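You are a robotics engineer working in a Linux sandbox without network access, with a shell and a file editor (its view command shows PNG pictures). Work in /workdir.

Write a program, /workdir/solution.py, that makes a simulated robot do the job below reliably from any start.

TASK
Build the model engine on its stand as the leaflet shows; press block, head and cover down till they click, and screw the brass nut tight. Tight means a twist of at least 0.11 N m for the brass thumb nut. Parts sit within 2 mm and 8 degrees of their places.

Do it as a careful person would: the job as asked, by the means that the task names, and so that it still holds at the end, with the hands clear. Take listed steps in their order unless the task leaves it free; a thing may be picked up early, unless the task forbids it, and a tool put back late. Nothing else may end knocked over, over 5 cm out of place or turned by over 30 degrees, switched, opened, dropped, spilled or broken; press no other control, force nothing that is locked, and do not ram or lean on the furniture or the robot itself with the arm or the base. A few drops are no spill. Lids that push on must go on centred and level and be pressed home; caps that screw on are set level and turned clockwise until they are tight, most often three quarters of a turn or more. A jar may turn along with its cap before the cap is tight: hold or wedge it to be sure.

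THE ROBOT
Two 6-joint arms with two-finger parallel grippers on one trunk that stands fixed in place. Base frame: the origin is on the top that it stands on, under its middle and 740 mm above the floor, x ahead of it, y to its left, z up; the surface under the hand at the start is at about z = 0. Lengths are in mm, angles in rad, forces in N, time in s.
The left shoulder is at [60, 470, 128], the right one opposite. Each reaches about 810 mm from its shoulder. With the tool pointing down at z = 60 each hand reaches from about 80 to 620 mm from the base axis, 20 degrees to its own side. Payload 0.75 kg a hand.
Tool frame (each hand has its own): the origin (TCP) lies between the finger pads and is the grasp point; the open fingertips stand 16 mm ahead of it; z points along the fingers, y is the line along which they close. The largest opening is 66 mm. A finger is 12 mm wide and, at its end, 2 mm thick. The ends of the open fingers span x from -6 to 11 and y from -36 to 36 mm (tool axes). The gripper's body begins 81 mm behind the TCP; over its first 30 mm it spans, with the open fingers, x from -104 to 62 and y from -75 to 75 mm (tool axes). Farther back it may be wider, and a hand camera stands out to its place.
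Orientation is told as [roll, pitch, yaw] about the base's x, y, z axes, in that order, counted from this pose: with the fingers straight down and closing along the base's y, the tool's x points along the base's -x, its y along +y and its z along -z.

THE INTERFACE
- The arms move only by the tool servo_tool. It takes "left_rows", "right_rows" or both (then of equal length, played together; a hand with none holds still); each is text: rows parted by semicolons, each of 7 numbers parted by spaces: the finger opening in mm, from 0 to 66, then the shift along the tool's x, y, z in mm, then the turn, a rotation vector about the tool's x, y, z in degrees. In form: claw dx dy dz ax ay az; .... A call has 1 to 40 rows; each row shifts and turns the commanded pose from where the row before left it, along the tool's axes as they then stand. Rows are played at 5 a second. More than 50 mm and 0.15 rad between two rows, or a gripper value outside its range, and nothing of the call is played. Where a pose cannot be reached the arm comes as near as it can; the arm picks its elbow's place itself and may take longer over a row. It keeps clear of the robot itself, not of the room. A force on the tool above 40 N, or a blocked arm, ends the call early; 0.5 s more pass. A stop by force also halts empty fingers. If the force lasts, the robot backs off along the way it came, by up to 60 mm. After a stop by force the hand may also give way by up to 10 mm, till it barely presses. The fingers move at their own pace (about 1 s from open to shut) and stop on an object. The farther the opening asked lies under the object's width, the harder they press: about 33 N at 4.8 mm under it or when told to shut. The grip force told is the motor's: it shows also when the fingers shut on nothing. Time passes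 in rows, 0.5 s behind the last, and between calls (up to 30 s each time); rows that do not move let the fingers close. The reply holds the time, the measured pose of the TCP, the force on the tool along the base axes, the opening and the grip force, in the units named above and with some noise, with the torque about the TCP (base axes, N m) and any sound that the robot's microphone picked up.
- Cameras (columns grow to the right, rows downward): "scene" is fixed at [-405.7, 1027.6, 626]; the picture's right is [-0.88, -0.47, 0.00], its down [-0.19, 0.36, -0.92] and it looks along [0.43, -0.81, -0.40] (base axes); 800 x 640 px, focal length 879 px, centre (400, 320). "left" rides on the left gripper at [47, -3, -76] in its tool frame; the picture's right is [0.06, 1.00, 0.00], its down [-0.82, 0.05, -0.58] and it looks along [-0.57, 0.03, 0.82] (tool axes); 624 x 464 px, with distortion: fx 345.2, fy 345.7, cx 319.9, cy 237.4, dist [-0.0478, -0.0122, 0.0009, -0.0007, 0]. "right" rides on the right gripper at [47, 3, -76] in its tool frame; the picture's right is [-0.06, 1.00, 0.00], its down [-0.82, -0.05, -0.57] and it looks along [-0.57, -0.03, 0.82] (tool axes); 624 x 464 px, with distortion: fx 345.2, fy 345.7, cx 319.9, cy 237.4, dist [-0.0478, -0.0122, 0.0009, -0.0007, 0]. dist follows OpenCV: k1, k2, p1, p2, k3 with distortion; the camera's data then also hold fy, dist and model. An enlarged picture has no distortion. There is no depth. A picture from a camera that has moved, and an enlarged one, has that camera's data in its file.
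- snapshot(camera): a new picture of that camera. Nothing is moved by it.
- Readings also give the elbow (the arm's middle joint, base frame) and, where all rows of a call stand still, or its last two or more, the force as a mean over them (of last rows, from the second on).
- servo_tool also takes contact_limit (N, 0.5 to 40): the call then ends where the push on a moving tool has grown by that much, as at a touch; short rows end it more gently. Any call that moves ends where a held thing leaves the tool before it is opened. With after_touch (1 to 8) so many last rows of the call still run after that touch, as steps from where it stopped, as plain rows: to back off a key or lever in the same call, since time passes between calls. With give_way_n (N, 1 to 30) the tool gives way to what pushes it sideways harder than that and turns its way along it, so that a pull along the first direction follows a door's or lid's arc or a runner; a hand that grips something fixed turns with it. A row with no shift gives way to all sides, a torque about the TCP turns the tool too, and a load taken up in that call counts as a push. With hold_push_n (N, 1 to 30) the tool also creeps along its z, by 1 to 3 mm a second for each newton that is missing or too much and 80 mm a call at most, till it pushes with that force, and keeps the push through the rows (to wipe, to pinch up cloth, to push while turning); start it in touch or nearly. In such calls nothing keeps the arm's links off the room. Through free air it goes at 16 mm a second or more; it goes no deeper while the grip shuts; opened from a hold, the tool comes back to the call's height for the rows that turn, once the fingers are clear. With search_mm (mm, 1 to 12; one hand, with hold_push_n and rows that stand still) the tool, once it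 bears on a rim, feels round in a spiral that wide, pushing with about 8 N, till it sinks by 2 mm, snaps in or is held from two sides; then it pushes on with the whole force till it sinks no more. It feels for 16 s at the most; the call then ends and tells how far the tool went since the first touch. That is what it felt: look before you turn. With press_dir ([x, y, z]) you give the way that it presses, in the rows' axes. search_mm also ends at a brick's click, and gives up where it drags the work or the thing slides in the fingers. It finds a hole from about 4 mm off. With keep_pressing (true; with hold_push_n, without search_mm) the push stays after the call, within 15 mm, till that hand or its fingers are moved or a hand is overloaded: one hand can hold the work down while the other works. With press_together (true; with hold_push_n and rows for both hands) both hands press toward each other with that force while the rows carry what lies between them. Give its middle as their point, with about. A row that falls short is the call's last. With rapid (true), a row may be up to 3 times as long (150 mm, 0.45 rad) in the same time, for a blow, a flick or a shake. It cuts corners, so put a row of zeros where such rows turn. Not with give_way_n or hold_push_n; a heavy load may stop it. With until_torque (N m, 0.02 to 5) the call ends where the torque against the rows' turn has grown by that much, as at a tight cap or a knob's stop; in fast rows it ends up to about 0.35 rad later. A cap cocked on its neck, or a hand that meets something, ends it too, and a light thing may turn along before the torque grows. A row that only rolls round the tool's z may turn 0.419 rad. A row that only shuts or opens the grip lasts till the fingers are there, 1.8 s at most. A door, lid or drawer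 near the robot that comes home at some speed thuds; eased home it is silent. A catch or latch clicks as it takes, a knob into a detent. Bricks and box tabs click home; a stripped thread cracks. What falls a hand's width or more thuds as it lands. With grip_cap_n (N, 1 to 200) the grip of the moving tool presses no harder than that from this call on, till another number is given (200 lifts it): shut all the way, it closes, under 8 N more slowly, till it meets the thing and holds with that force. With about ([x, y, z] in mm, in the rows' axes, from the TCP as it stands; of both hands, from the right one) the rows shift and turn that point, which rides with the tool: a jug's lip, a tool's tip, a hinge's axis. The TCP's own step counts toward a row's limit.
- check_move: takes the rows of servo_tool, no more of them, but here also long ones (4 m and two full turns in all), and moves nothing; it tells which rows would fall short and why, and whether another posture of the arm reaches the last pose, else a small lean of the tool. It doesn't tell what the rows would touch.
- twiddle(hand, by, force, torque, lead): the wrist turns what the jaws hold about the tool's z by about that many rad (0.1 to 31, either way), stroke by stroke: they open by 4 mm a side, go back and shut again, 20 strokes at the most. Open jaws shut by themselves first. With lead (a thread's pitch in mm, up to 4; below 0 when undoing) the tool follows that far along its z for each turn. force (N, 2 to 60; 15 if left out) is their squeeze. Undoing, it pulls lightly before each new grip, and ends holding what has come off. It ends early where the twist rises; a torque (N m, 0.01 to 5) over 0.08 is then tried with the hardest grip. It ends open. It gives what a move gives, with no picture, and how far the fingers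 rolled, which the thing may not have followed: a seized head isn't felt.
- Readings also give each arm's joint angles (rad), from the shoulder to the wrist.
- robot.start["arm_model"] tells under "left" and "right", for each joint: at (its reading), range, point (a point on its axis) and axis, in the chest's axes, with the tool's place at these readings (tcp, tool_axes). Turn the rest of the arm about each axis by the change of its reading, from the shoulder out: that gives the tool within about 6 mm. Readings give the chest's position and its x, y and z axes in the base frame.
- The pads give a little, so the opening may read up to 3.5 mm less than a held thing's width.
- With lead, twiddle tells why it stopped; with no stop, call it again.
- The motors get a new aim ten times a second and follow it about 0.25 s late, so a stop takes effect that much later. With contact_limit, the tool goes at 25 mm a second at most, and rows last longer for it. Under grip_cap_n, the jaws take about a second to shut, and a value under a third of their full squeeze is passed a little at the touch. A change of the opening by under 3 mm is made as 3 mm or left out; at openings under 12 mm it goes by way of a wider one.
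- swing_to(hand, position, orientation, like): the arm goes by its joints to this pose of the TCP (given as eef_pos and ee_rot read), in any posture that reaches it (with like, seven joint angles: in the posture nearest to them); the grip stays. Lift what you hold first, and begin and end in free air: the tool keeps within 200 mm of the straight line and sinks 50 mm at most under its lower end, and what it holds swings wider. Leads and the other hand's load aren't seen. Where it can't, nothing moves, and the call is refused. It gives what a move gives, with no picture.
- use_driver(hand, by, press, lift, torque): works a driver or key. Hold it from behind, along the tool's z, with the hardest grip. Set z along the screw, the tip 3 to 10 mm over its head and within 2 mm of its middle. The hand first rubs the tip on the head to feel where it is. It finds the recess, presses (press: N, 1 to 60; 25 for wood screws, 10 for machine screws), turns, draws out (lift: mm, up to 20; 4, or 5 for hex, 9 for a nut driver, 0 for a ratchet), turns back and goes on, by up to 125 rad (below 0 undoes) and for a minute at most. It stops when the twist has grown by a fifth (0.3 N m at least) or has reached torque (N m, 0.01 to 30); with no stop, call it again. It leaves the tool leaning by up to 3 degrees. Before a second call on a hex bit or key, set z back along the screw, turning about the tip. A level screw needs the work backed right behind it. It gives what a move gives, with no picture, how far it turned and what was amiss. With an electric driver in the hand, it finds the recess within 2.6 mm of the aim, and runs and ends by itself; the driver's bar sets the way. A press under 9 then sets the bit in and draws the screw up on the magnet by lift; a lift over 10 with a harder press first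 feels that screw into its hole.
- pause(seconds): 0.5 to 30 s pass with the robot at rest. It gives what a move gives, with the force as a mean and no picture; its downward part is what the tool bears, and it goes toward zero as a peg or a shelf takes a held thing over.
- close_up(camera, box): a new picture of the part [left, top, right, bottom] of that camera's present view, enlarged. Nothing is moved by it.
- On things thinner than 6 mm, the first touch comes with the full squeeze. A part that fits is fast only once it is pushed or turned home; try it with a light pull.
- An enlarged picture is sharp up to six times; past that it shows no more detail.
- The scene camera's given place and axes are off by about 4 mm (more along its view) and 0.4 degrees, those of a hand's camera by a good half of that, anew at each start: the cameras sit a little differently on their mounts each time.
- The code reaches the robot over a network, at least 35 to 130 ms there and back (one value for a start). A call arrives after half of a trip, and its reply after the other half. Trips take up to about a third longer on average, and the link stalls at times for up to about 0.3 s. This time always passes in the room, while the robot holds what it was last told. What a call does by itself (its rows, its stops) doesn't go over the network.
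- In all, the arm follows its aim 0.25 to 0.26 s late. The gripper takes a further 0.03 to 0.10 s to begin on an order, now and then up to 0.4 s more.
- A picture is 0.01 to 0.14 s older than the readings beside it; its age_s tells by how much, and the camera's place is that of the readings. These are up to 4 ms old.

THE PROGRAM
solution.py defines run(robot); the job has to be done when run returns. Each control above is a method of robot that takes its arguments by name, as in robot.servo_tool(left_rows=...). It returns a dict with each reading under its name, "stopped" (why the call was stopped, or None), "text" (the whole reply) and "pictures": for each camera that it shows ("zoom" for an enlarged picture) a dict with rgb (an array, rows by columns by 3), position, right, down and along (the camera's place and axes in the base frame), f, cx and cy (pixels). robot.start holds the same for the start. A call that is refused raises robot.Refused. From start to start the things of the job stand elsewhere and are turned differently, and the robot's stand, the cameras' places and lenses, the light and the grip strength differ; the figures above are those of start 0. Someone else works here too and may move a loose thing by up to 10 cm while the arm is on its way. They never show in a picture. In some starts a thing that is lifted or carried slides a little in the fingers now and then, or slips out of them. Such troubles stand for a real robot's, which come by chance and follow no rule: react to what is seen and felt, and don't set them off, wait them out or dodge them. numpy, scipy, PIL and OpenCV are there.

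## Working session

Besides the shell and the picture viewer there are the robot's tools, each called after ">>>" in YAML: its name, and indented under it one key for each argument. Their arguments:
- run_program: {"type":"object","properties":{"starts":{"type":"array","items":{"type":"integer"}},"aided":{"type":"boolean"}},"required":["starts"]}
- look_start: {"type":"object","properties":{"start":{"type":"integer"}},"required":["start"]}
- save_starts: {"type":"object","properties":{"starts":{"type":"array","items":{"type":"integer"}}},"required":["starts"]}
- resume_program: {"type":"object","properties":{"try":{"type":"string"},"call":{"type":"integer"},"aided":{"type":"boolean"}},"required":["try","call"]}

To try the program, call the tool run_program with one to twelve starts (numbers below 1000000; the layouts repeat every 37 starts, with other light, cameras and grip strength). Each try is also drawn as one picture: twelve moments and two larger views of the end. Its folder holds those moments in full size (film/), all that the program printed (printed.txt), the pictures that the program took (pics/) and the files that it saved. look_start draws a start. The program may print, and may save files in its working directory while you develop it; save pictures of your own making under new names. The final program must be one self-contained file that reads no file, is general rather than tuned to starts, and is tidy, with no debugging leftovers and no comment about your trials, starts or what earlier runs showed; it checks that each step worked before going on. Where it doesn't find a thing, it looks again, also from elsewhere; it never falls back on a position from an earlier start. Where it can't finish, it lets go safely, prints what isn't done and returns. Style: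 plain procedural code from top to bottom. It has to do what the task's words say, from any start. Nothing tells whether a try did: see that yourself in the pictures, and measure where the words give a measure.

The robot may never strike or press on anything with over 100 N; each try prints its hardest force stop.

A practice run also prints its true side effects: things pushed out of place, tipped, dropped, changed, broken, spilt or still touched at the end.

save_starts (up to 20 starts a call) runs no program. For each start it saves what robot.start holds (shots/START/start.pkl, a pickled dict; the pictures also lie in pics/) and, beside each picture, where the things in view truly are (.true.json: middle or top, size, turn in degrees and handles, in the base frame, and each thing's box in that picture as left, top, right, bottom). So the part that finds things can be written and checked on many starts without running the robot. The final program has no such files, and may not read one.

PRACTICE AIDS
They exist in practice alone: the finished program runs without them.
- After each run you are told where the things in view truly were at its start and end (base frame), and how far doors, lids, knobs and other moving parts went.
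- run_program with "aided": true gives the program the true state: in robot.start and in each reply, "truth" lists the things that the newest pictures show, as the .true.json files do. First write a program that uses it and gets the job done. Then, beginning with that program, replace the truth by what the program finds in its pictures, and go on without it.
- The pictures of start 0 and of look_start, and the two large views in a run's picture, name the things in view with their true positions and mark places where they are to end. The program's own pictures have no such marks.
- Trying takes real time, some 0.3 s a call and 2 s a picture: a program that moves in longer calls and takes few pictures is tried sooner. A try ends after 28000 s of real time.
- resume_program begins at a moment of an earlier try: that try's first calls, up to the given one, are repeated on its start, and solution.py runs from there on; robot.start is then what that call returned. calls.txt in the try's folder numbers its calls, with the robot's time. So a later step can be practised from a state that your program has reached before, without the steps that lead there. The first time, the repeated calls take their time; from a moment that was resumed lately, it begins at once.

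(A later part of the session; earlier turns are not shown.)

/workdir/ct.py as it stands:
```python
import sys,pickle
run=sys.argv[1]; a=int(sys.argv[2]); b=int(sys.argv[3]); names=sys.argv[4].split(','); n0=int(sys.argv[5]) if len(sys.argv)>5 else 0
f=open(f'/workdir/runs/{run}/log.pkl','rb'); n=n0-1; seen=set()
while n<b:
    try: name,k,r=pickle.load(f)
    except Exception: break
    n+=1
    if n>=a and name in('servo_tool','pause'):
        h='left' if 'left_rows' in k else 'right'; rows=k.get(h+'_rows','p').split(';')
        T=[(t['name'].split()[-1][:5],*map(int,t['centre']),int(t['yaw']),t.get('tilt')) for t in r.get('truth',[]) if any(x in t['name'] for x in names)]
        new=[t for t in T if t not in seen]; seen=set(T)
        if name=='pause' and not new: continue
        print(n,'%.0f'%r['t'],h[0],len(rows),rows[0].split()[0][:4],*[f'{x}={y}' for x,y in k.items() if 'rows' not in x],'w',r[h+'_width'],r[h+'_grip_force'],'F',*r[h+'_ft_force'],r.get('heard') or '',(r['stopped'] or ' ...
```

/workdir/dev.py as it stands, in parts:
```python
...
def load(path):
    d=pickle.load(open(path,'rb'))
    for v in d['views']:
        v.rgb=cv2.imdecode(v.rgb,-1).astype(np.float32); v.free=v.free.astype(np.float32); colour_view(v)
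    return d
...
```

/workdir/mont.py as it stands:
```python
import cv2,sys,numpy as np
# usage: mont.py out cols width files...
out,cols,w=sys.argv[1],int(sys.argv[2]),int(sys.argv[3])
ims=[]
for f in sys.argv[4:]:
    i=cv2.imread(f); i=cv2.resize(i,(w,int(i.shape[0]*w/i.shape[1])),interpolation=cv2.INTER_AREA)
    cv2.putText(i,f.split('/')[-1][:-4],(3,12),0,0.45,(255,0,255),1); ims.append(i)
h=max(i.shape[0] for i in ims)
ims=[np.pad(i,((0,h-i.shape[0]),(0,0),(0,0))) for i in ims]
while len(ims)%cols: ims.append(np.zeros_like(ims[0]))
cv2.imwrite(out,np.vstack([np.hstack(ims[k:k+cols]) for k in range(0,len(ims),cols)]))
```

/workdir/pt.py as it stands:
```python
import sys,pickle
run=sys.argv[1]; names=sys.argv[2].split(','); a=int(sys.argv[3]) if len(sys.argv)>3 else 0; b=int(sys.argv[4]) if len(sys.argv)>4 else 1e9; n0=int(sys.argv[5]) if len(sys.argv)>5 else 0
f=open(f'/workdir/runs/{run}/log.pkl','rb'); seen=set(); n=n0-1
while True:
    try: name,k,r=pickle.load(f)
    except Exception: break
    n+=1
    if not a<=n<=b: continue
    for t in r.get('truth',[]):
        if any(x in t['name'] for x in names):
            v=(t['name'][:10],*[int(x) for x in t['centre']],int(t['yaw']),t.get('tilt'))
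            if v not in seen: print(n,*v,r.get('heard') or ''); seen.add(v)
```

>>> run_program:
  starts: [21,22,23,24,25,26,27,28,29,30]
  aided: true

```text
start 21: the program ran to its end; ended at 1852 s after 1141 calls; force stops 0; side effects: none; picture: runs/055_start21/film.png
truly, at the start (base frame, mm): crankshaft middle [285.0, 223.0, 34.0], turned -90.0 degrees; piston middle [212.0, 290.0, 36.0], turned -90.0 degrees; piston middle [261.0, 386.0, 12.0], turned 104.0 degrees; piston middle [167.0, 231.0, 21.0], turned 107.0 degrees; piston middle [224.0, 439.0, 11.0], turned 21.0 degrees; camshaft middle [258.0, -208.0, 25.0], turned -90.0 degrees; camshaft middle [308.0, -208.0, 25.0], turned -90.0 degrees; spark plug boot middle [343.0, -151.0, 23.0], turned -6.0 degrees; spark plug boot middle [367.0, -233.0, 23.0], turned 22.0 degrees; spark plug boot middle [246.0, -368.0, 7.0], turned -177.0 degrees; spark plug boot middle [200.0, -299.0, 23.0], turned 111.0 degrees; air cleaner middle [482.0, -316.0, 14.0], turned -105.0 degrees; cylinder block middle [390.0, 223.0, 48.0], turned -90.0 degrees; cylinder head middle [411.0, 45.0, 39.0], turned -90.0 degrees; cam cover middle [420.0, -135.0, 24.0], turned -90.0 degrees; brass thumb nut middle [435.0, -240.0, 17.0], turned -107.0 degrees
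truly, at the end (base frame, mm): crankshaft middle [250.0, 5.0, 68.0], turned -90.0 degrees; camshaft middle [236.0, -4.0, 167.0], turned -90.0 degrees; camshaft middle [264.0, -3.0, 167.0], turned -90.0 degrees; spark plug boot middle [250.0, 19.0, 189.0], turned -44.0 degrees; spark plug boot middle [249.0, 47.0, 189.0], turned -17.0 degrees; spark plug boot middle [250.0, -37.0, 189.0], turned -175.0 degrees; spark plug boot middle [250.0, -9.0, 189.0], turned -132.0 degrees; air cleaner middle [308.0, 5.0, 171.0], turned -93.0 degrees; cylinder block middle [250.0, 5.0, 106.0], turned -90.0 degrees; cylinder head middle [273.0, 5.0, 163.0], turned -90.0 degrees; cam cover middle [250.0, 5.0, 172.0], turned -90.0 degrees; brass thumb nut middle [308.0, 5.0, 185.0], turned 151.0 degrees; folded blue t-shirt middle [260.0, 703.0, 31.0], turned -89.0 degrees; folded blue t-shirt middle [263.0, 707.0, 10.0], turned -91.0 degrees; engine project board middle [320.0, 5.0, 20.0], turned -90.0 degrees; engine stand middle [265.0, 5.0, 76.0], turned -90.0 degrees

start 22: the program ran to its end; ended at 1949 s after 1204 calls; force stops 0; side effects: none; picture: runs/055_start22/film.png
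truly, at the start (base frame, mm): crankshaft middle [285.0, 223.0, 34.0], turned -90.0 degrees; piston middle [212.0, 290.0, 36.0], turned -90.0 degrees; piston middle [164.0, 243.0, 14.0], turned -1.0 degrees; piston middle [178.0, 158.0, 22.0], turned 13.0 degrees; piston middle [164.0, 336.0, 23.0], turned 163.0 degrees; camshaft middle [258.0, -208.0, 25.0], turned -90.0 degrees; camshaft middle [308.0, -208.0, 25.0], turned -90.0 degrees; spark plug boot middle [365.0, -62.0, 23.0], turned 53.0 degrees; spark plug boot middle [365.0, -234.0, 23.0], turned 92.0 degrees; spark plug boot middle [202.0, -214.0, 25.0], turned -90.0 degrees; spark plug boot middle [202.0, -256.0, 25.0], turned -90.0 degrees; air cleaner middle [388.0, -318.0, 16.0], turned -137.0 degrees; cylinder block middle [390.0, 223.0, 48.0], turned -90.0 degrees; cylinder head middle [411.0, 45.0, 39.0], turned -90.0 degrees; cam cover middle [420.0, -135.0, 24.0], turned -90.0 degrees; brass thumb nut middle [180.0, -323.0, 9.0], turned 118.0 degrees
truly, at the end (base frame, mm): crankshaft middle [249.0, 6.0, 68.0], turned -90.0 degrees; camshaft middle [235.0, -3.0, 167.0], turned -89.0 degrees; camshaft middle [263.0, -2.0, 167.0], turned -89.0 degrees; spark plug boot middle [249.0, 21.0, 189.0], turned 57.0 degrees; spark plug boot middle [248.0, 48.0, 189.0], turned 37.0 degrees; spark plug boot middle [249.0, -35.0, 189.0], turned -52.0 degrees; spark plug boot middle [249.0, -8.0, 189.0], turned 31.0 degrees; air cleaner middle [306.0, 7.0, 171.0], turned -15.0 degrees; cylinder block middle [249.0, 6.0, 106.0], turned -90.0 degrees; cylinder head middle [272.0, 6.0, 163.0], turned -89.0 degrees; cam cover middle [249.0, 6.0, 172.0], turned -89.0 degrees; brass thumb nut middle [307.0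, 7.0, 185.0], turned -137.0 degrees; engine leaflet middle [598.0, 81.0, 133.0], turned -89.0 degrees; engine project board middle [320.0, 5.0, 20.0], turned -90.0 degrees; engine stand middle [264.0, 6.0, 76.0], turned -90.0 degrees

start 23: the program ran to its end; ended at 1876 s after 1158 calls; force stops 0; side effects: none; picture: runs/055_start23/film.png
truly, at the start (base frame, mm): crankshaft middle [285.0, 223.0, 34.0], turned -90.0 degrees; piston middle [163.0, 295.0, 14.0], turned 91.0 degrees; piston middle [212.0, 242.0, 36.0], turned -90.0 degrees; piston middle [169.0, 218.0, 14.0], turned -98.0 degrees; piston middle [66.0, 173.0, 12.0], turned -7.0 degrees; camshaft middle [258.0, -208.0, 25.0], turned -90.0 degrees; camshaft middle [352.0, -298.0, 16.0], turned -98.0 degrees; spark plug boot middle [179.0, -8.0, 23.0], turned 167.0 degrees; spark plug boot middle [173.0, -266.0, 23.0], turned -93.0 degrees; spark plug boot middle [202.0, -214.0, 25.0], turned -90.0 degrees; spark plug boot middle [265.0, -301.0, 23.0], turned -118.0 degrees; air cleaner middle [443.0, -293.0, 17.0], turned 44.0 degrees; cylinder block middle [390.0, 223.0, 48.0], turned -90.0 degrees; cylinder head middle [411.0, 45.0, 39.0], turned -90.0 degrees; cam cover middle [420.0, -135.0, 24.0], turned -90.0 degrees; brass thumb nut middle [161.0, -132.0, 8.0], turned -34.0 degrees
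truly, at the end (base frame, mm): crankshaft middle [249.0, 5.0, 68.0], turned -90.0 degrees; camshaft middle [263.0, -3.0, 167.0], turned -90.0 degrees; camshaft middle [235.0, -2.0, 167.0], turned -90.0 degrees; spark plug boot middle [248.0, -8.0, 189.0], turned 162.0 degrees; spark plug boot middle [249.0, 20.0, 189.0], turned 177.0 degrees; spark plug boot middle [248.0, -36.0, 189.0], turned -45.0 degrees; spark plug boot middle [248.0, 48.0, 189.0], turned 127.0 degrees; air cleaner middle [306.0, 5.0, 171.0], turned -95.0 degrees; cylinder block middle [248.0, 6.0, 106.0], turned -90.0 degrees; cylinder head middle [271.0, 5.0, 163.0], turned -90.0 degrees; cam cover middle [248.0, 6.0, 172.0], turned -90.0 degrees; brass thumb nut middle [306.0, 5.0, 185.0], turned -112.0 degrees; folded blue t-shirt middle [260.0, 703.0, 31.0], turned -89.0 degrees; folded blue t-shirt middle [263.0, 707.0, 10.0], turned -91.0 degrees; engine project board middle [320.0, 5.0, 20.0], turned -90.0 degrees; engine stand middle [263.0, 6.0, 76.0], turned -90.0 degrees

start 24: the program ran to its end; ended at 2545 s after 1599 calls; force stops 0; side effects: none; picture: runs/055_start24/film.png
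truly, at the start (base frame, mm): crankshaft middle [288.0, 315.0, 27.0], turned 168.0 degrees; piston middle [149.0, 284.0, 22.0], turned 168.0 degrees; piston middle [78.0, 308.0, 21.0], turned -34.0 degrees; piston middle [184.0, 122.0, 33.0], turned 105.0 degrees; piston middle [177.0, 334.0, 23.0], turned 52.0 degrees; camshaft middle [158.0, -208.0, 25.0], turned -90.0 degrees; camshaft middle [208.0, -208.0, 25.0], turned -90.0 degrees; spark plug boot middle [71.0, -225.0, 23.0], turned 172.0 degrees; spark plug boot middle [243.0, -325.0, 13.0], turned 100.0 degrees; spark plug boot middle [36.0, -277.0, 7.0], turned -75.0 degrees; spark plug boot middle [105.0, -314.0, 23.0], turned -70.0 degrees; air cleaner middle [360.0, -274.0, 17.0], turned -98.0 degrees; cylinder block middle [286.0, 198.0, 37.0], turned 129.0 degrees; cylinder head middle [311.0, 45.0, 39.0], turned -90.0 degrees; cam cover middle [310.0, -125.0, 24.0], turned -90.0 degrees; brass thumb nut middle [253.0, -284.0, 17.0], turned -63.0 degrees
truly, at the end (base frame, mm): crankshaft middle [149.0, 5.0, 68.0], turned -91.0 degrees; camshaft middle [135.0, -3.0, 167.0], turned -91.0 degrees; camshaft middle [163.0, -3.0, 167.0], turned -91.0 degrees; spark plug boot middle [150.0, 48.0, 189.0], turned 101.0 degrees; spark plug boot middle [149.0, -9.0, 189.0], turned 171.0 degrees; spark plug boot middle [148.0, -36.0, 189.0], turned 8.0 degrees; spark plug boot middle [149.0, 20.0, 189.0], turned 175.0 degrees; air cleaner middle [206.0, 5.0, 171.0], turned -98.0 degrees; cylinder block middle [149.0, 6.0, 106.0], turned -91.0 degrees; cylinder head middle [172.0, 5.0, 163.0], turned -91.0 degrees; cam cover middle [149.0, 6.0, 172.0], turned -91.0 degrees; brass thumb nut middle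 [207.0, 5.0, 185.0], turned 48.0 degrees; engine leaflet middle [486.0, 37.0, 133.0], turned -90.0 degrees
Setback: the crank has slipped from the fingers
Setback: no loose crank is to be seen
Setback: no loose crank is to be seen
Setback: the crank is not where it was
Setback: no loose crank is to be seen
Setback: no loose crank is to be seen
Setback: no loose crank is to be seen
Setback: it found no way there; nothing moved
Setback: the head has slipped from the fingers

start 25: the program ran to its end; ended at 1984 s after 1271 calls; force stops 0; side effects: none; picture: runs/055_start25/film.png
truly, at the start (base frame, mm): crankshaft middle [285.0, 223.0, 34.0], turned -90.0 degrees; piston middle [115.0, 296.0, 12.0], turned 0.0 degrees; piston middle [212.0, 242.0, 36.0], turned -90.0 degrees; piston middle [160.0, 230.0, 23.0], turned -78.0 degrees; piston middle [177.0, 154.0, 21.0], turned -169.0 degrees; camshaft middle [258.0, -208.0, 25.0], turned -90.0 degrees; camshaft middle [308.0, -208.0, 25.0], turned -90.0 degrees; spark plug boot middle [225.0, -169.0, 23.0], turned 24.0 degrees; spark plug boot middle [403.0, -228.0, 23.0], turned 100.0 degrees; spark plug boot middle [202.0, -214.0, 25.0], turned -90.0 degrees; spark plug boot middle [202.0, -256.0, 25.0], turned -90.0 degrees; air cleaner middle [255.0, -330.0, 13.0], turned -151.0 degrees; cylinder block middle [390.0, 223.0, 48.0], turned -90.0 degrees; cylinder head middle [411.0, 45.0, 39.0], turned -90.0 degrees; cam cover middle [420.0, -135.0, 24.0], turned -90.0 degrees; brass thumb nut middle [344.0, -303.0, 17.0], turned -9.0 degrees
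truly, at the end (base frame, mm): crankshaft middle [250.0, 7.0, 68.0], turned -89.0 degrees; camshaft middle [237.0, -3.0, 167.0], turned -89.0 degrees; camshaft middle [264.0, -2.0, 167.0], turned -89.0 degrees; spark plug boot middle [250.0, 20.0, 189.0], turned -59.0 degrees; spark plug boot middle [250.0, 48.0, 189.0], turned 68.0 degrees; spark plug boot middle [251.0, -36.0, 189.0], turned -59.0 degrees; spark plug boot middle [251.0, -8.0, 189.0], turned 12.0 degrees; air cleaner middle [308.0, 7.0, 171.0], turned -55.0 degrees; cylinder block middle [250.0, 6.0, 106.0], turned -89.0 degrees; cylinder head middle [273.0, 6.0, 163.0], turned -89.0 degrees; cam cover middle [250.0, 6.0, 172.0], turned -89.0 degrees; brass thumb nut middle [308.0, 7.0, 185.0], turned -140.0 degrees; folded blue t-shirt middle [260.0, 703.0, 31.0], turned -89.0 degrees; folded blue t-shirt middle [263.0, 707.0, 10.0], turned -91.0 degrees; engine project board middle [320.0, 5.0, 20.0], turned -90.0 degrees; engine stand middle [265.0, 6.0, 76.0], turned -89.0 degrees
Setback: something is under the left hand
Setback: the piston is not where it was

start 26: the program ran to its end; ended at 1720 s after 1123 calls; force stops 0; side effects: none; picture: runs/055_start26/film.png
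truly, at the start (base frame, mm): crankshaft middle [285.0, 223.0, 34.0], turned -90.0 degrees; piston middle [205.0, 428.0, 12.0], turned -82.0 degrees; piston middle [212.0, 242.0, 36.0], turned -90.0 degrees; piston middle [158.0, 151.0, 23.0], turned 28.0 degrees; piston middle [155.0, 195.0, 23.0], turned 20.0 degrees; camshaft middle [258.0, -208.0, 25.0], turned -90.0 degrees; camshaft middle [179.0, -322.0, 13.0], turned 17.0 degrees; spark plug boot middle [343.0, -274.0, 23.0], turned -85.0 degrees; spark plug boot middle [356.0, -139.0, 23.0], turned 161.0 degrees; spark plug boot middle [233.0, -215.0, 17.0], turned 117.0 degrees; spark plug boot middle [271.0, -306.0, 23.0], turned -57.0 degrees; air cleaner middle [485.0, -268.0, 13.0], turned -171.0 degrees; cylinder block middle [390.0, 223.0, 48.0], turned -90.0 degrees; cylinder head middle [411.0, 45.0, 39.0], turned -90.0 degrees; cam cover middle [420.0, -135.0, 24.0], turned -90.0 degrees; brass thumb nut middle [343.0, -202.0, 17.0], turned 46.0 degrees
truly, at the end (base frame, mm): crankshaft middle [250.0, 6.0, 68.0], turned -89.0 degrees; camshaft middle [264.0, -2.0, 167.0], turned -90.0 degrees; camshaft middle [236.0, -2.0, 167.0], turned -90.0 degrees; spark plug boot middle [249.0, 19.0, 189.0], turned -176.0 degrees; spark plug boot middle [250.0, 47.0, 189.0], turned 136.0 degrees; spark plug boot middle [250.0, -36.0, 189.0], turned 39.0 degrees; spark plug boot middle [249.0, -8.0, 189.0], turned -104.0 degrees; air cleaner middle [308.0, 6.0, 171.0], turned -170.0 degrees; cylinder block middle [250.0, 6.0, 106.0], turned -90.0 degrees; cylinder head middle [272.0, 6.0, 163.0], turned -90.0 degrees; cam cover middle [250.0, 6.0, 172.0], turned -90.0 degrees; brass thumb nut middle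 [308.0, 6.0, 185.0], turned 162.0 degrees; engine project board middle [320.0, 5.0, 20.0], turned -90.0 degrees; engine stand middle [265.0, 6.0, 76.0], turned -90.0 degrees

start 27: the program ran to its end; ended at 2060 s after 1385 calls; force stops 0; side effects: none; picture: runs/055_start27/film.png
truly, at the start (base frame, mm): crankshaft middle [285.0, 223.0, 34.0], turned -90.0 degrees; piston middle [212.0, 290.0, 36.0], turned -90.0 degrees; piston middle [212.0, 242.0, 36.0], turned -90.0 degrees; piston middle [169.0, 130.0, 22.0], turned 43.0 degrees; piston middle [387.0, 316.0, 22.0], turned 80.0 degrees; camshaft middle [258.0, -209.0, 25.0], turned -90.0 degrees; camshaft middle [308.0, -209.0, 25.0], turned -90.0 degrees; spark plug boot middle [369.0, -59.0, 23.0], turned -99.0 degrees; spark plug boot middle [371.0, -292.0, 23.0], turned 136.0 degrees; spark plug boot middle [202.0, -214.0, 25.0], turned -90.0 degrees; spark plug boot middle [226.0, -302.0, 23.0], turned -47.0 degrees; air cleaner middle [450.0, -294.0, 17.0], turned 70.0 degrees; cylinder block middle [390.0, 223.0, 48.0], turned -90.0 degrees; cylinder head middle [411.0, 45.0, 39.0], turned -90.0 degrees; cam cover middle [420.0, -135.0, 24.0], turned -90.0 degrees; brass thumb nut middle [355.0, -184.0, 17.0], turned 117.0 degrees
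truly, at the end (base frame, mm): crankshaft middle [250.0, 6.0, 68.0], turned -90.0 degrees; camshaft middle [236.0, -3.0, 167.0], turned -90.0 degrees; camshaft middle [263.0, -3.0, 167.0], turned -90.0 degrees; spark plug boot middle [250.0, 20.0, 189.0], turned -101.0 degrees; spark plug boot middle [250.0, 48.0, 189.0], turned -102.0 degrees; spark plug boot middle [249.0, -36.0, 189.0], turned -35.0 degrees; spark plug boot middle [250.0, -8.0, 189.0], turned -142.0 degrees; air cleaner middle [307.0, 6.0, 171.0], turned -59.0 degrees; cylinder block middle [249.0, 6.0, 106.0], turned -90.0 degrees; cylinder head middle [272.0, 5.0, 163.0], turned -90.0 degrees; cam cover middle [249.0, 6.0, 172.0], turned -90.0 degrees; brass thumb nut middle [307.0, 5.0, 185.0], turned -126.0 degrees; engine project board middle [320.0, 5.0, 20.0], turned -90.0 degrees; engine stand middle [264.0, 6.0, 76.0], turned -90.0 degrees
Setback: the block does not go in
Setback: the block has moved

start 28: the program ran to its end; ended at 2626 s after 1521 calls; force stops 0; side effects: none; picture: runs/055_start28/film.png
truly, at the start (base frame, mm): crankshaft middle [285.0, 223.0, 34.0], turned -90.0 degrees; piston middle [212.0, 290.0, 36.0], turned -90.0 degrees; piston middle [212.0, 242.0, 36.0], turned -90.0 degrees; piston middle [178.0, 200.0, 22.0], turned 14.0 degrees; piston middle [212.0, 146.0, 36.0], turned -90.0 degrees; camshaft middle [258.0, -208.0, 25.0], turned -90.0 degrees; camshaft middle [308.0, -208.0, 25.0], turned -90.0 degrees; spark plug boot middle [178.0, 135.0, 23.0], turned 14.0 degrees; spark plug boot middle [268.0, -326.0, 13.0], turned 121.0 degrees; spark plug boot middle [202.0, -214.0, 25.0], turned -90.0 degrees; spark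 plug boot middle [217.0, -287.0, 23.0], turned -135.0 degrees; air cleaner middle [396.0, -252.0, 17.0], turned -84.0 degrees; cylinder block middle [400.0, 224.0, 37.0], turned -12.0 degrees; cylinder head middle [411.0, 45.0, 39.0], turned -90.0 degrees; cam cover middle [420.0, -135.0, 24.0], turned -90.0 degrees; brass thumb nut middle [398.0, -322.0, 12.0], turned 0.0 degrees
truly, at the end (base frame, mm): crankshaft middle [249.0, 5.0, 68.0], turned -90.0 degrees; camshaft middle [235.0, -3.0, 167.0], turned -90.0 degrees; spark plug boot middle [248.0, 7.0, 193.0], turned 70.0 degrees; spark plug boot middle [249.0, -9.0, 189.0], turned -149.0 degrees; spark plug boot middle [249.0, 47.0, 189.0], turned -13.0 degrees; spark plug boot middle [57.0, 17.0, 7.0], turned 4.0 degrees; air cleaner middle [307.0, 5.0, 171.0], turned 18.0 degrees; cylinder block middle [249.0, 5.0, 106.0], turned -90.0 degrees; cylinder head middle [272.0, 5.0, 163.0], turned -90.0 degrees; cam cover middle [249.0, 5.0, 172.0], turned -90.0 degrees; brass thumb nut middle [307.0, 5.0, 185.0], turned 83.0 degrees; folded blue t-shirt middle [260.0, 703.0, 31.0], turned -89.0 degrees; engine stand middle [264.0, 5.0, 76.0], turned -90.0 degrees; folded blue t-shirt middle [263.0, 707.0, 10.0], turned -91.0 degrees; engine project board middle [320.0, 5.0, 20.0], turned -90.0 degrees
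Setback: the boot is not home
Setback: the boot is not where it was
Setback: the boot is not where it was
Setback: the boot is not where it was
Setback: the boot is not where it was
Setback: the boot is not where it was
Setback: the boot is not where it was
Setback: the boot is not where it was
Setback: the boot is not where it was
Setback: the boot is not where it was
Setback: the fingers cannot get at the boot
Setback: the fingers cannot get at the boot
Setback: the fingers cannot get at the boot
Setback: the fingers cannot get at the boot
Setback: the fingers cannot get at the boot
Setback: the fingers cannot get at the boot
Setback: the fingers cannot get at the boot
Setback: the fingers cannot get at the boot
Setback: the fingers cannot get at the boot
Setback: the fingers cannot get at the boot
Setback: the fingers cannot get at the boot
Not fitted: boot, boot, boot, cleaner, nut

start 29: the program ran to its end; ended at 560 s after 288 calls; force stops 0; side effects: none; picture: runs/055_start29/film.png
truly, at the start (base frame, mm): crankshaft middle [185.0, 223.0, 34.0], turned -90.0 degrees; piston middle [112.0, 290.0, 36.0], turned -90.0 degrees; piston middle [84.0, 248.0, 22.0], turned -171.0 degrees; piston middle [238.0, 306.0, 22.0], turned -5.0 degrees; piston middle [59.0, 177.0, 23.0], turned 118.0 degrees; camshaft middle [158.0, -208.0, 25.0], turned -90.0 degrees; camshaft middle [208.0, -208.0, 25.0], turned -90.0 degrees; spark plug boot middle [233.0, 168.0, 23.0], turned -136.0 degrees; spark plug boot middle [294.0, -356.0, 13.0], turned -60.0 degrees; spark plug boot middle [103.0, -285.0, 23.0], turned -124.0 degrees; spark plug boot middle [108.0, -330.0, 7.0], turned 1.0 degrees; air cleaner middle [220.0, -329.0, 13.0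], turned -82.0 degrees; cylinder block middle [290.0, 223.0, 48.0], turned -90.0 degrees; cylinder head middle [311.0, 45.0, 39.0], turned -90.0 degrees; cam cover middle [320.0, -135.0, 24.0], turned -90.0 degrees; brass thumb nut middle [264.0, -122.0, 17.0], turned 177.0 degrees
truly, at the end (base frame, mm): crankshaft middle [148.0, 5.0, 68.0], turned -90.0 degrees; piston middle [112.0, 290.0, 36.0], turned -90.0 degrees; piston middle [85.0, 248.0, 22.0], turned -171.0 degrees; piston middle [240.0, 306.0, 22.0], turned -5.0 degrees; piston middle [148.0, 47.0, 110.0], turned 123.0 degrees; camshaft middle [158.0, -208.0, 25.0], turned -90.0 degrees; camshaft middle [208.0, -208.0, 25.0], turned -90.0 degrees; spark plug boot middle [233.0, 168.0, 23.0], turned -136.0 degrees; spark plug boot middle [294.0, -356.0, 13.0], turned -60.0 degrees; spark plug boot middle [103.0, -285.0, 23.0], turned -124.0 degrees; spark plug boot middle [108.0, -330.0, 7.0], turned 1.0 degrees; air cleaner middle [220.0, -329.0, 13.0], turned -82.0 degrees; cylinder block middle [148.0, 5.0, 106.0], turned -90.0 degrees; cylinder head middle [311.0, 45.0, 39.0], turned -90.0 degrees; cam cover middle [320.0, -135.0, 24.0], turned -90.0 degrees; brass thumb nut middle [264.0, -122.0, 17.0], turned 177.0 degrees
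Setback: the block has moved
Setback: the piston is not home
Setback: the fingers cannot get at the piston
Setback: the fingers cannot get at the piston
Setback: the fingers cannot get at the piston
Setback: the fingers cannot get at the piston
Setback: the fingers cannot get at the piston
Setback: the fingers cannot get at the piston
Setback: the piston is not where it was
Setback: the fingers cannot get at the piston
Setback: the fingers cannot get at the piston
Setback: the fingers cannot get at the piston
Setback: the fingers cannot get at the piston
Setback: the fingers cannot get at the piston
Not fitted: piston, piston, piston, piston, head, cam, cam, cover, boot, boot, boot, boot, cleaner, nut
The nut is not tight.

start 30: the program ran to its end; ended at 2064 s after 1325 calls; force stops 0; side effects: none; picture: runs/055_start30/film.png
truly, at the start (base frame, mm): crankshaft middle [336.0, 304.0, 27.0], turned 7.0 degrees; piston middle [112.0, 290.0, 36.0], turned -90.0 degrees; piston middle [196.0, 238.0, 33.0], turned -114.0 degrees; piston middle [155.0, 336.0, 23.0], turned -134.0 degrees; piston middle [-45.0, 110.0, 12.0], turned 4.0 degrees; camshaft middle [158.0, -208.0, 25.0], turned -90.0 degrees; camshaft middle [208.0, -208.0, 25.0], turned -90.0 degrees; spark plug boot middle [285.0, -304.0, 23.0], turned -56.0 degrees; spark plug boot middle [109.0, -290.0, 23.0], turned 33.0 degrees; spark plug boot middle [102.0, -256.0, 25.0], turned -90.0 degrees; air cleaner middle [354.0, -265.0, 17.0], turned -118.0 degrees; cylinder block middle [299.0, 205.0, 37.0], turned -173.0 degrees; cylinder head middle [311.0, 45.0, 39.0], turned -90.0 degrees; cam cover middle [320.0, -135.0, 24.0], turned -90.0 degrees; brass thumb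 nut middle [165.0, -325.0, 9.0], turned 4.0 degrees; engine leaflet middle [490.0, 25.0, 133.0], turned -92.0 degrees
truly, at the end (base frame, mm): crankshaft middle [150.0, 5.0, 68.0], turned -89.0 degrees; camshaft middle [136.0, -4.0, 167.0], turned -89.0 degrees; camshaft middle [164.0, -4.0, 167.0], turned -90.0 degrees; spark plug boot middle [150.0, 19.0, 189.0], turned 16.0 degrees; spark plug boot middle [150.0, 47.0, 189.0], turned 81.0 degrees; spark plug boot middle [150.0, -9.0, 189.0], turned 126.0 degrees; spark plug boot middle [151.0, -37.0, 189.0], turned -5.0 degrees; air cleaner middle [208.0, 5.0, 171.0], turned -81.0 degrees; cylinder block middle [150.0, 5.0, 106.0], turned -89.0 degrees; cylinder head middle [173.0, 5.0, 163.0], turned -89.0 degrees; cam cover middle [150.0, 5.0, 172.0], turned -89.0 degrees; brass thumb nut middle [208.0, 5.0, 185.0], turned 83.0 degrees; engine leaflet middle [490.0, 25.0, 133.0], turned -92.0 degrees
```

```bash
cd /workdir; python pt.py 055_start28 boot 900 1250 | cut -c1-200 | tail -12; grep -n "turn \|SCREW\|STEP" runs/055_start28/dbg.txt | sed -n '/STEP tighten/,$p' | cut -d: -f2- | cut -c1-150 | head -60
```

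```text
1028 spark plug 247 7 193 72 90 
1030 spark plug 247 7 193 67 90 
1031 spark plug 247 7 193 68 90 
1041 spark plug 249 -9 189 -148 0 
1048 spark plug 249 -36 189 -44 0 
1100 spark plug 248 7 193 70 90 
1101 spark plug 248 7 193 71 90 
1107 spark plug 249 -37 189 -44 0 
1113 spark plug 248 7 193 72 90 
1115 spark plug 248 7 193 69 90 
1169 spark plug 249 -9 189 -149 0 
1170 spark plug 248 7 193 68 90 
[1001 1497] === STEP tighten
[1001 1497] SCREW left 4.536152597774582 [ 0.1   0.06 -0.99] [-1.1   0.57  0.79  0.04  1.66 -0.07]
[1015 1524] turn 2.10 w 25.5 [ 0.2 -0.2 -2.5] tw 0.02   [(306, 6, 189, -15)] [-103, -148, -44, 4]
[1021 1538] turn 2.10 w 25.2 [-0.3 -0.1 -1.5] tw 0.03   [(306, 6, 189, -134)] [80, -148, -44, 4]
[1027 1553] turn 2.10 w 25.2 [-0.2  0.  -1.4] tw 0.03   [(306, 6, 189, 106)] [69, -148, -44, 4]
[1033 1567] turn 2.10 w 25.2 [-0.4  0.3 -2.1] tw 0.03   [(306, 6, 188, -14)] [69, -148, -44, 4]
[1042 1586] turn 2.10 w 25.5 [ 1.6 -0.7 -0.3] tw 0.05   [(306, 6, 188, -132)] [70, -148, -44, 4]
[1050 1603] turn 2.10 w 25.5 [ 1.  -0.5 -0.5] tw 0.05   [(306, 6, 188, 107)] [72, -148, -44, 4]
[1057 1618] turn 2.10 w 25.2 [ 0.7 -0.3 -1.5] tw 0.03   [(306, 6, 188, -14)] [70, -148, -44, 4]
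[1065 1635] turn 2.10 w 25.5 [ 1.1 -0.2 -2.2] tw 0.05   [(306, 6, 187, -133)] [70, -148, -44, 4]
[1071 1650] turn 2.10 w 25.5 [ 1.2 -0.5 -0.9] tw 0.04   [(307, 6, 187, 107)] [71, -148, -44, 4]
[1079 1667] turn 2.10 w 25.5 [ 0.5 -0.5 -0.4] tw 0.05   [(307, 6, 187, -12)] [69, -148, -44, 4]
[1088 1685] turn 2.10 w 25.5 [ 0.5 -0.5 -0.9] tw 0.05   [(307, 6, 187, -134)] [71, -148, -44, 4]
[1095 1701] turn 2.10 w 25.5 [ 0.3  0.2 -1.5] tw 0.03   [(307, 5, 186, 108)] [70, -148, -44, 4]
[1101 1716] turn 2.10 w 25.5 [ 0.8 -0.4 -0.6] tw 0.03   [(307, 5, 186, -12)] [71, -148, -44, 4]
[1108 1731] turn 2.10 w 25.5 [-0.3  0.4 -1.6] tw 0.04   [(307, 5, 186, -133)] [71, -148, -44, 4]
[1116 1748] turn 2.10 w 25.5 [ 0.7 -0.3 -0.7] tw 0.07   [(307, 5, 185, 107)] [70, -148, -44, 4]
[1123 1763] turn 2.10 w 25.5 [ 0.4 -0.1  0.2] tw 0.06   [(307, 5, 185, -14)] [69, -148, -44, 4]
[1130 1779] turn 2.10 w 25.2 [ 0.5 -0.2 -1.6] tw 0.04   [(307, 5, 185, -133)] [71, -148, -44, 4]
[1137 1793] turn 1.05 w 25.2 [ 0.3  0.2 -1.2] tw 0.03   [(307, 5, 185, 166)] [70, -148, -44, 4]
[1146 1804] turn 0.20 w 24.6 [0.5 0.7 0.6] tw 0.02   [(307, 5, 185, 155)] [71, -148, -44, 4]
[1148 1806] turn 0.20 w 24.3 [0.4 0.5 0.6] tw 0.05   [(307, 5, 185, 144)] [72, -148, -44, 4]
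[1150 1808] turn 0.20 w 24.3 [0.5 0.3 0.5] tw 0.02   [(307, 5, 185, 133)] [71, -148, -44, 4]
[1152 1810] turn 0.20 w 24.3 [ 0.7 -0.   0.3] tw 0.05   [(307, 5, 185, 122)] [71, -148, -44, 4]
[1154 1812] turn 0.20 w 24.3 [0.7 0.  0.3] tw 0.04   [(307, 5, 185, 111)] [71, -148, -44, 4]
[1168 1829] turn 0.20 w 24.6 [-0.5 -0.6  0.9] tw 0.06   [(307, 5, 185, 99)] [69, -148, -44, 4]
[1170 1831] turn 0.20 w 24.6 [-0.4 -0.4  0.8] tw 0.15   [(307, 5, 185, 89)] [68, -149, -44, 4]
[1172 1833] turn 0.12 w 24.6 [-0.4 -0.5  0.7] tw 0.20   [(307, 5, 185, 83)] [69, -149, -44, 4]
[1186 1849] === STEP boot
[1365 2215] === STEP boot
[1520 2608] === STEP withdraw
```

```bash
cd /workdir && grep -B14 -A8 "piston is not home" runs/055_start29/dbg.txt | grep -v "  miss" | cut -c1-150; ls runs/055_start29/s0[12]*piston* | head -20
```

```text
[179 288] locate left True 0.58 387 False [-0.44 -0.19 -0.06 -0.43  0.3   0.78] 1.9 1
[181 288] locate right True 0.62 579 False [-0.38 -0.13  0.17  0.45  1.25 -0.08] 2.5 1
[182 288] refit piston 2 0.59 68 [-0.15  0.15 -0.42 -0.06  0.06 -0.09]
[186 293] down 3 [ 0.45  0.27  4.5  -0.9  -0.28 -0.82] 4.4   feet [0.46 0.24 4.5 ]
[187 295] down -2.0 [-0.2   0.18 -1.6  -0.57 -2.23 -0.65] 4.4   feet [-0.14  0.17 -1.59]
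[197 308] locate left True 0.73 991 False [-0.18 -0.35  0.03  0.74 -1.08 -1.04] 1.0 1
[200 313] locate left True 0.65 732 False [-0.43 -0.76 -0.38  0.96  0.24  0.65] 1.5 1
[201 313] engine 0.54 742 [-0.38  0.17  1.13]
[201 313] refit piston 2 0.56 30 [  -0.65   -1.78  -14.19    8.65    0.68 -117.86]
[201 313] inspect [-0.79 -1.64  1.21] tilt 0.008
[201 313] SETBACK the piston is not home
[203 315] locate left True 0.64 675 False [0.34 0.2  0.05 1.03 0.34 1.02] 1.3 1
[206 320] locate left True 0.73 1005 False [-0.03 -0.13  0.02 -0.71 -0.45 -0.46] 0.4 1
[207 320] examine piston [ 0.47  0.58 31.39  1.  ] [-42.95 -72.17 100.22] [ 0.23  1.34 -0.98]
[207 320] PLAN piston 257530.0 right 23 [-0.54 -0.   -0.84] True
[207 320] SETBACK the fingers cannot get at the piston
[209 333] locate left True 0.75 1018 False [-0.27 -0.29 -0.    0.7  -0.78  0.95] 1.5 1
[212 337] locate left True 0.66 664 False [-0.   -0.11 -0.29  1.25  0.17  0.6 ] 0.7 1
[213 337] examine piston [ 0.33  0.61 32.85  1.  ] [-42.4  -72.69 100.6 ] [ 0.55 -0.52  0.38]
runs/055_start29/s0161_0_ex_piston.jpg
runs/055_start29/s0161_1_ex_piston.jpg
runs/055_start29/s0164_0_fit_piston.jpg
runs/055_start29/s0176_0_fit_piston.jpg
runs/055_start29/s0176_1_fit_piston.jpg
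runs/055_start29/s0182_0_fit_piston.jpg
runs/055_start29/s0182_1_fit_piston.jpg
runs/055_start29/s0201_0_fit_piston.jpg
runs/055_start29/s0201_1_fit_piston.jpg
runs/055_start29/s0207_0_ex_piston.jpg
runs/055_start29/s0207_1_ex_piston.jpg
runs/055_start29/s0213_0_ex_piston.jpg
runs/055_start29/s0213_1_ex_piston.jpg
runs/055_start29/s0219_0_ex_piston.jpg
runs/055_start29/s0219_1_ex_piston.jpg
runs/055_start29/s0225_0_ex_piston.jpg
runs/055_start29/s0225_1_ex_piston.jpg
runs/055_start29/s0231_0_ex_piston.jpg
runs/055_start29/s0231_1_ex_piston.jpg
runs/055_start29/s0237_0_ex_piston.jpg
```

```bash
cd /workdir && python ct.py 055_start28 1003 1017 boot,nut,cover | cut -c1-260; python mont.py v/a.png 4 400 runs/055_start29/s0201* runs/055_start29/s0207*
```

```text
1003 1504 l 11 66.0 w 66.0 0.0 F -7.0 14.2 -7.4   ('boot', 247, 7, 193, -111, 90) ('boot', 249, -8, 189, -148, 0) ('boot', 248, -36, 189, -44, 0) ('boot', 57, 17, 7, 4, 90) ('cover', 248, 6, 172, -90, 0) ('nut', 306, 6, 189, 89, 0)
1005 1507 l 2 35.0 w 34.8 0.0 F -0.9 3.7 -1.7  
1006 1509 l 7 35.0 w 34.8 0.1 F -7.2 14.1 -5.8  
1007 1510 l 3 35.0 w 34.8 0.1 F -1.3 2.9 0.5  
1008 1511 l 2 35.0 w 34.8 0.1 F -4.2 7.4 -4.0  
1009 1512 l 2 35.0 w 34.8 0.1 F -4.6 7.7 -4.0  
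1010 1515 l 12 35.0 w 34.8 0.1 F 2.1 -5.0 4.5  
1011 1516 l 3 35.0 w 34.8 0.1 F -2.6 4.3 -0.5  
1012 1517 l 2 0.00 grip_cap_n=3 w 26.1 3.6 F -5.8 10.3 -0.2   ('boot', 247, 7, 193, -107, 90)
1013 1518 l 2 0.00 grip_cap_n=3 w 26.1 3.4 F -5.3 10.0 0.4   ('boot', 247, 7, 193, -105, 90)
1014 1523 l 19 0.00 w 25.5 3.7 F 6.4 -12.6 9.2   ('boot', 247, 7, 193, -100, 90) ('nut', 306, 6, 189, -15, 0)
1015 1524 r 1 p seconds=0.5 w 65.7 0.2 F 2.3 1.5 0.5   ('boot', 247, 7, 193, -103, 90)
1016 1525 l 2 35.0 w 35.1 0.1 F 6.4 -10.3 4.8   ('boot', 247, 7, 193, -111, 90)
1017 1530 l 21 35.0 w 35.1 0.0 F 4.0 -6.9 3.3  
```

View /workdir/v/a.png

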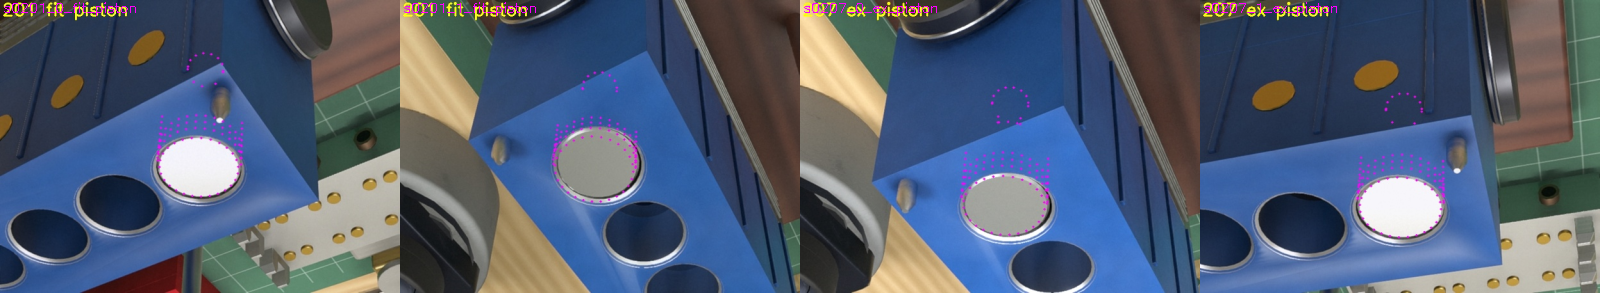

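```bash
cd /workdir && python ct.py 055_start28 850 1002 boot,nut,cover,cleaner | cut -c1-290 | grep -B22 -A4 -m1 thud;  grep -E "STEP" runs/055_start28/dbg.txt | tail -9 | tr '\n' ' '; python an8.py 055
```

```text
957 1441 r 2 38.0 w 39.0 0.0 F 5.3 2.0 -2.6  
958 1443 r 5 38.0 w 39.0 0.0 F 1.2 -0.3 4.6  
959 1444 r 3 38.0 w 39.0 0.0 F -5.5 -1.8 -0.8  
960 1445 r 5 38.0 w 39.0 0.1 F 1.0 0.2 3.6  
961 1446 r 2 38.0 w 39.0 0.1 F -7.3 -1.5 -0.1  
962 1448 r 2 0.00 grip_cap_n=6 w 25.5 5.2 F -4.4 -1.9 0.5   ('nut', 399, -323, 11, 0, 49)
963 1449 r 2 0.00 grip_cap_n=6 w 25.5 5.3 F -3.4 -1.8 0.0   ('nut', 400, -323, 11, 0, 49)
964 1451 r 8 0.00 w 25.5 5.5 F 1.6 -0.5 -6.5   ('nut', 399, -324, 57, 0, 49)
965 1456 r 20 0.00 w 25.5 5.5 F -2.9 -13.2 -4.9   ('nut', 306, 4, 230, 88, 2)
966 1459 l 12 66.0 w 66.0 0.0 F -16.2 7.3 -6.7   ('nut', 307, 5, 230, 88, 2)
971 1462 r 4 0.00 w 25.5 5.1 F 3.6 16.8 3.2   ('nut', 307, 6, 230, 88, 1)
972 1464 r 5 0.00 w 25.5 5.5 F 2.7 13.5 2.3   ('nut', 305, 6, 208, 89, 0)
977 1466 r 2 0.00 w 25.5 5.0 F 2.0 12.4 2.2   ('nut', 305, 6, 204, 89, 1)
978 1467 r 2 0.00 w 25.5 5.6 F 2.4 14.3 2.0   ('nut', 306, 7, 202, 89, 1)
979 1468 r 2 0.00 w 25.5 5.1 F 2.7 6.8 -2.2   ('nut', 307, 5, 201, 89, 1)
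980 1469 r 2 0.00 w 25.5 5.5 F 1.2 7.2 -1.6   ('nut', 307, 7, 202, 89, 1)
981 1470 r 2 0.00 w 25.5 5.5 F 3.9 14.0 -0.3   ('nut', 307, 5, 200, 89, 1)
982 1471 r 2 0.00 w 25.5 5.1 F 0.0 0.0 -5.8   ('nut', 307, 5, 202, 89, 1)
983 1472 r 2 0.00 w 25.5 5.6 F -0.5 -3.5 -5.4   ('nut', 307, 6, 205, 89, 1)
984 1473 r 2 0.00 w 25.5 5.6 F 2.8 13.0 2.4   ('nut', 306, 7, 202, 89, 1)
985 1475 r 7 0.00 w 25.5 5.5 F -1.9 -6.8 -1.0   ('nut', 306, 6, 198, 89, 0)
986 1477 r 5 0.00 w 25.5 5.5 F 1.3 1.5 4.5   ('nut', 306, 7, 194, 89, 1)
987 1478 r 2 0.00 grip_cap_n=12 w 25.5 9.3 F 0.0 1.3 3.2 thud  ('boot', 247, 7, 193, 69, 90) ('boot', 248, -8, 189, -148, 0) ('boot', 145, 60, 71, -104, 20) ('clean', 306, 7, 171, 19, 0) ('nut', 306, 6, 190, 89, 0)
988 1479 r 2 0.00 grip_cap_n=7 w 25.5 6.8 F -0.5 1.4 3.9   ('boot', 247, 7, 193, 66, 90) ('boot', 57, 17, 7, 4, 90)
989 1480 r 2 0.00 grip_cap_n=5 w 25.5 6.3 F 0.8 0.9 3.0   ('boot', 247, 7, 193, 91, 90) ('boot', 249, -8, 189, -148, 0) ('clean', 307, 7, 171, 19, 0) ('nut', 306, 6, 189, 89, 0)
990 1480 r 2 0.00 grip_cap_n=3 w 25.8 4.2 F -0.3 4.5 5.0   ('boot', 247, 7, 193, 38, 90)
991 1482 r 2 31.3 w 31.8 0.1 F -0.5 -4.4 0.5   ('boot', 247, 7, 193, -111, 90)
[737 1106] === STEP boot [799 1201] === STEP boot [851 1284] === STEP boot [899 1349] === STEP cleaner [946 1419] === STEP nut [1001 1497] === STEP tighten [1186 1849] === STEP boot [1365 2215] === STEP boot [1520 2608] === STEP withdraw crank 13 fail 0 lat p50 0.79 p90 1.40 max 1.62 its 6.5 endz [-0.6 -0.1 11.2]
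block 23 fail 6 lat p50 0.76 p90 1.45 max 2.06 its 8.0 endz [ 0.5  1.6 10.6]
     055_start27 129 18 0.38 [-0.33  0.89  9.24]
     055_start27 149 14 0.62 [ 0.15 -0.05  9.79]
     055_start27 160 5 0.37 [ 0.18 -0.15  9.48]
     055_start27 174 8 0.49 [ 0.14 -0.25  9.55]
     055_start27 185 5 0.33 [0.94 0.27 9.21]
     055_start27 195 4 0.56 [-0.56 -0.51  9.74]
piston 42 fail 1 lat p50 0.46 p90 0.90 max 1.15 its 4.9 endz [-2.8 -1.1  3.2]
     055_start23 182 10 0.39 [0.06 1.04 5.92]
rest 32 fail 0 lat p50 0.69 p90 1.31 max 1.51 its 7.9 endz [-2.5 -0.3  2.2]
head 13 fail 0 lat p50 0.58 p90 1.24 max 1.45 its 5.6 endz [0.7 1.4 7.4]
cam 21 fail 0 lat p50 0.67 p90 1.18 max 1.49 its 5.2 endz [-0.3  0.1  3.1]
cover 13 fail 0 lat p50 0.59 p90 1.16 max 1.39 its 7.1 endz [ 0.6  1.9 13.1]
boot 44 fail 2 lat p50 0.47 p90 0.77 max 1.46 its 5.5 endz [-0.2  0.2  8.4]
     055_start26 634 10 2.26 [-0.66  0.01  9.91]
     055_start28 771 4 0.42 [-0.22 -0.2   9.69]
cleaner 14 fail 0 lat p50 0.72 p90 1.22 max 1.64 its 9.4 endz [-1.6 -0.6 26.7]
```

```bash
cd /workdir && cat > an9.py <<'EOF'
import pickle,glob,sys,numpy as np
def raw(path):
    f=open(path+'/log.pkl','rb')
    while True:
        try: yield pickle.load(f)
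        except EOFError: return
for pat in sys.argv[1:]:
  for run in sorted(glob.glob(f'runs/{pat}_*')):
    out=[];z=None
    for n,(name,k,r) in enumerate(raw(run)):
        if name!='servo_tool': continue
        t=[t for t in r.get('truth',[]) if 'nut' in t['name']]
        h='left' if 'left_rows' in k else 'right'
        if t and 180<t[0]['centre'][2]<199.5 or out and out[-1].endswith('*'):
            out.append('%s/%.1f/%s%s'%(int(t[0]['centre'][2]) if t else '?',r[h+'_eef_pos'][2],k.get('grip_cap_n','') if r[h+'_width']<28 else 'open',r.get('heard','')))
            if r[h+'_width']>28: break
    print(run[5:],' '.join(out[-7:]))
EOF
python an9.py 055 053
```

```text
055_start21 197/208.5/ 194/206.3/ 193/205.2/12 193/205.4/7 194/205.6/5 194/205.8/3 189/206.0/open
055_start22 199/213.4/ 193/207.8/ 194/208.7/12 194/208.9/7 194/209.0/5 194/209.1/3 189/209.4/open
055_start23 196/214.4/ 193/211.5/ 193/211.6/12 194/211.8/7 194/212.0/5 194/212.3/3 189/212.5/open
055_start24 196/205.6/ 194/203.0/ 192/201.6/12 192/201.5/7 192/201.6/5 192/201.8/3 189/201.7/open
055_start25 195/209.7/ 193/207.3/ 194/207.3/12 194/207.8/7 194/207.9/5 192/205.6/3 189/205.7/open
055_start26 196/209.8/ 191/204.3/ 191/204.7/12 192/205.7/7 192/206.0/5 192/206.1/3 189/206.2/open
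055_start27 194/204.4/ 191/200.3/ 191/200.5/12 191/200.8/7 191/201.2/5 192/201.5/3 189/201.8/open
055_start28 198/199.7/ 194/195.9/ 190/192.2/12thud 190/192.1/7 189/191.7/5 189/191.7/3 189/191.6/open
055_start29 
055_start30 196/202.7/ 194/201.8/ 195/202.0/12 195/202.0/7 195/202.1/5 195/202.3/3 189/202.4/open
053_start0 198/209.6/ 198/209.7/ 189/209.9/open
053_start11 195/209.8/ 189/209.5/open
053_start14 194/204.2/ 191/201.0/ 189/201.1/open
053_start16 199/207.7/ 195/203.1/ 189/203.1/open
053_start18 
053_start19 198/209.7/ 196/208.0/ 189/208.1/open
053_start20 197/209.4/ 192/205.0/ 189/203.8/open
053_start41 
053_start5 
053_start7 194/210.4/ 189/210.5/open
```

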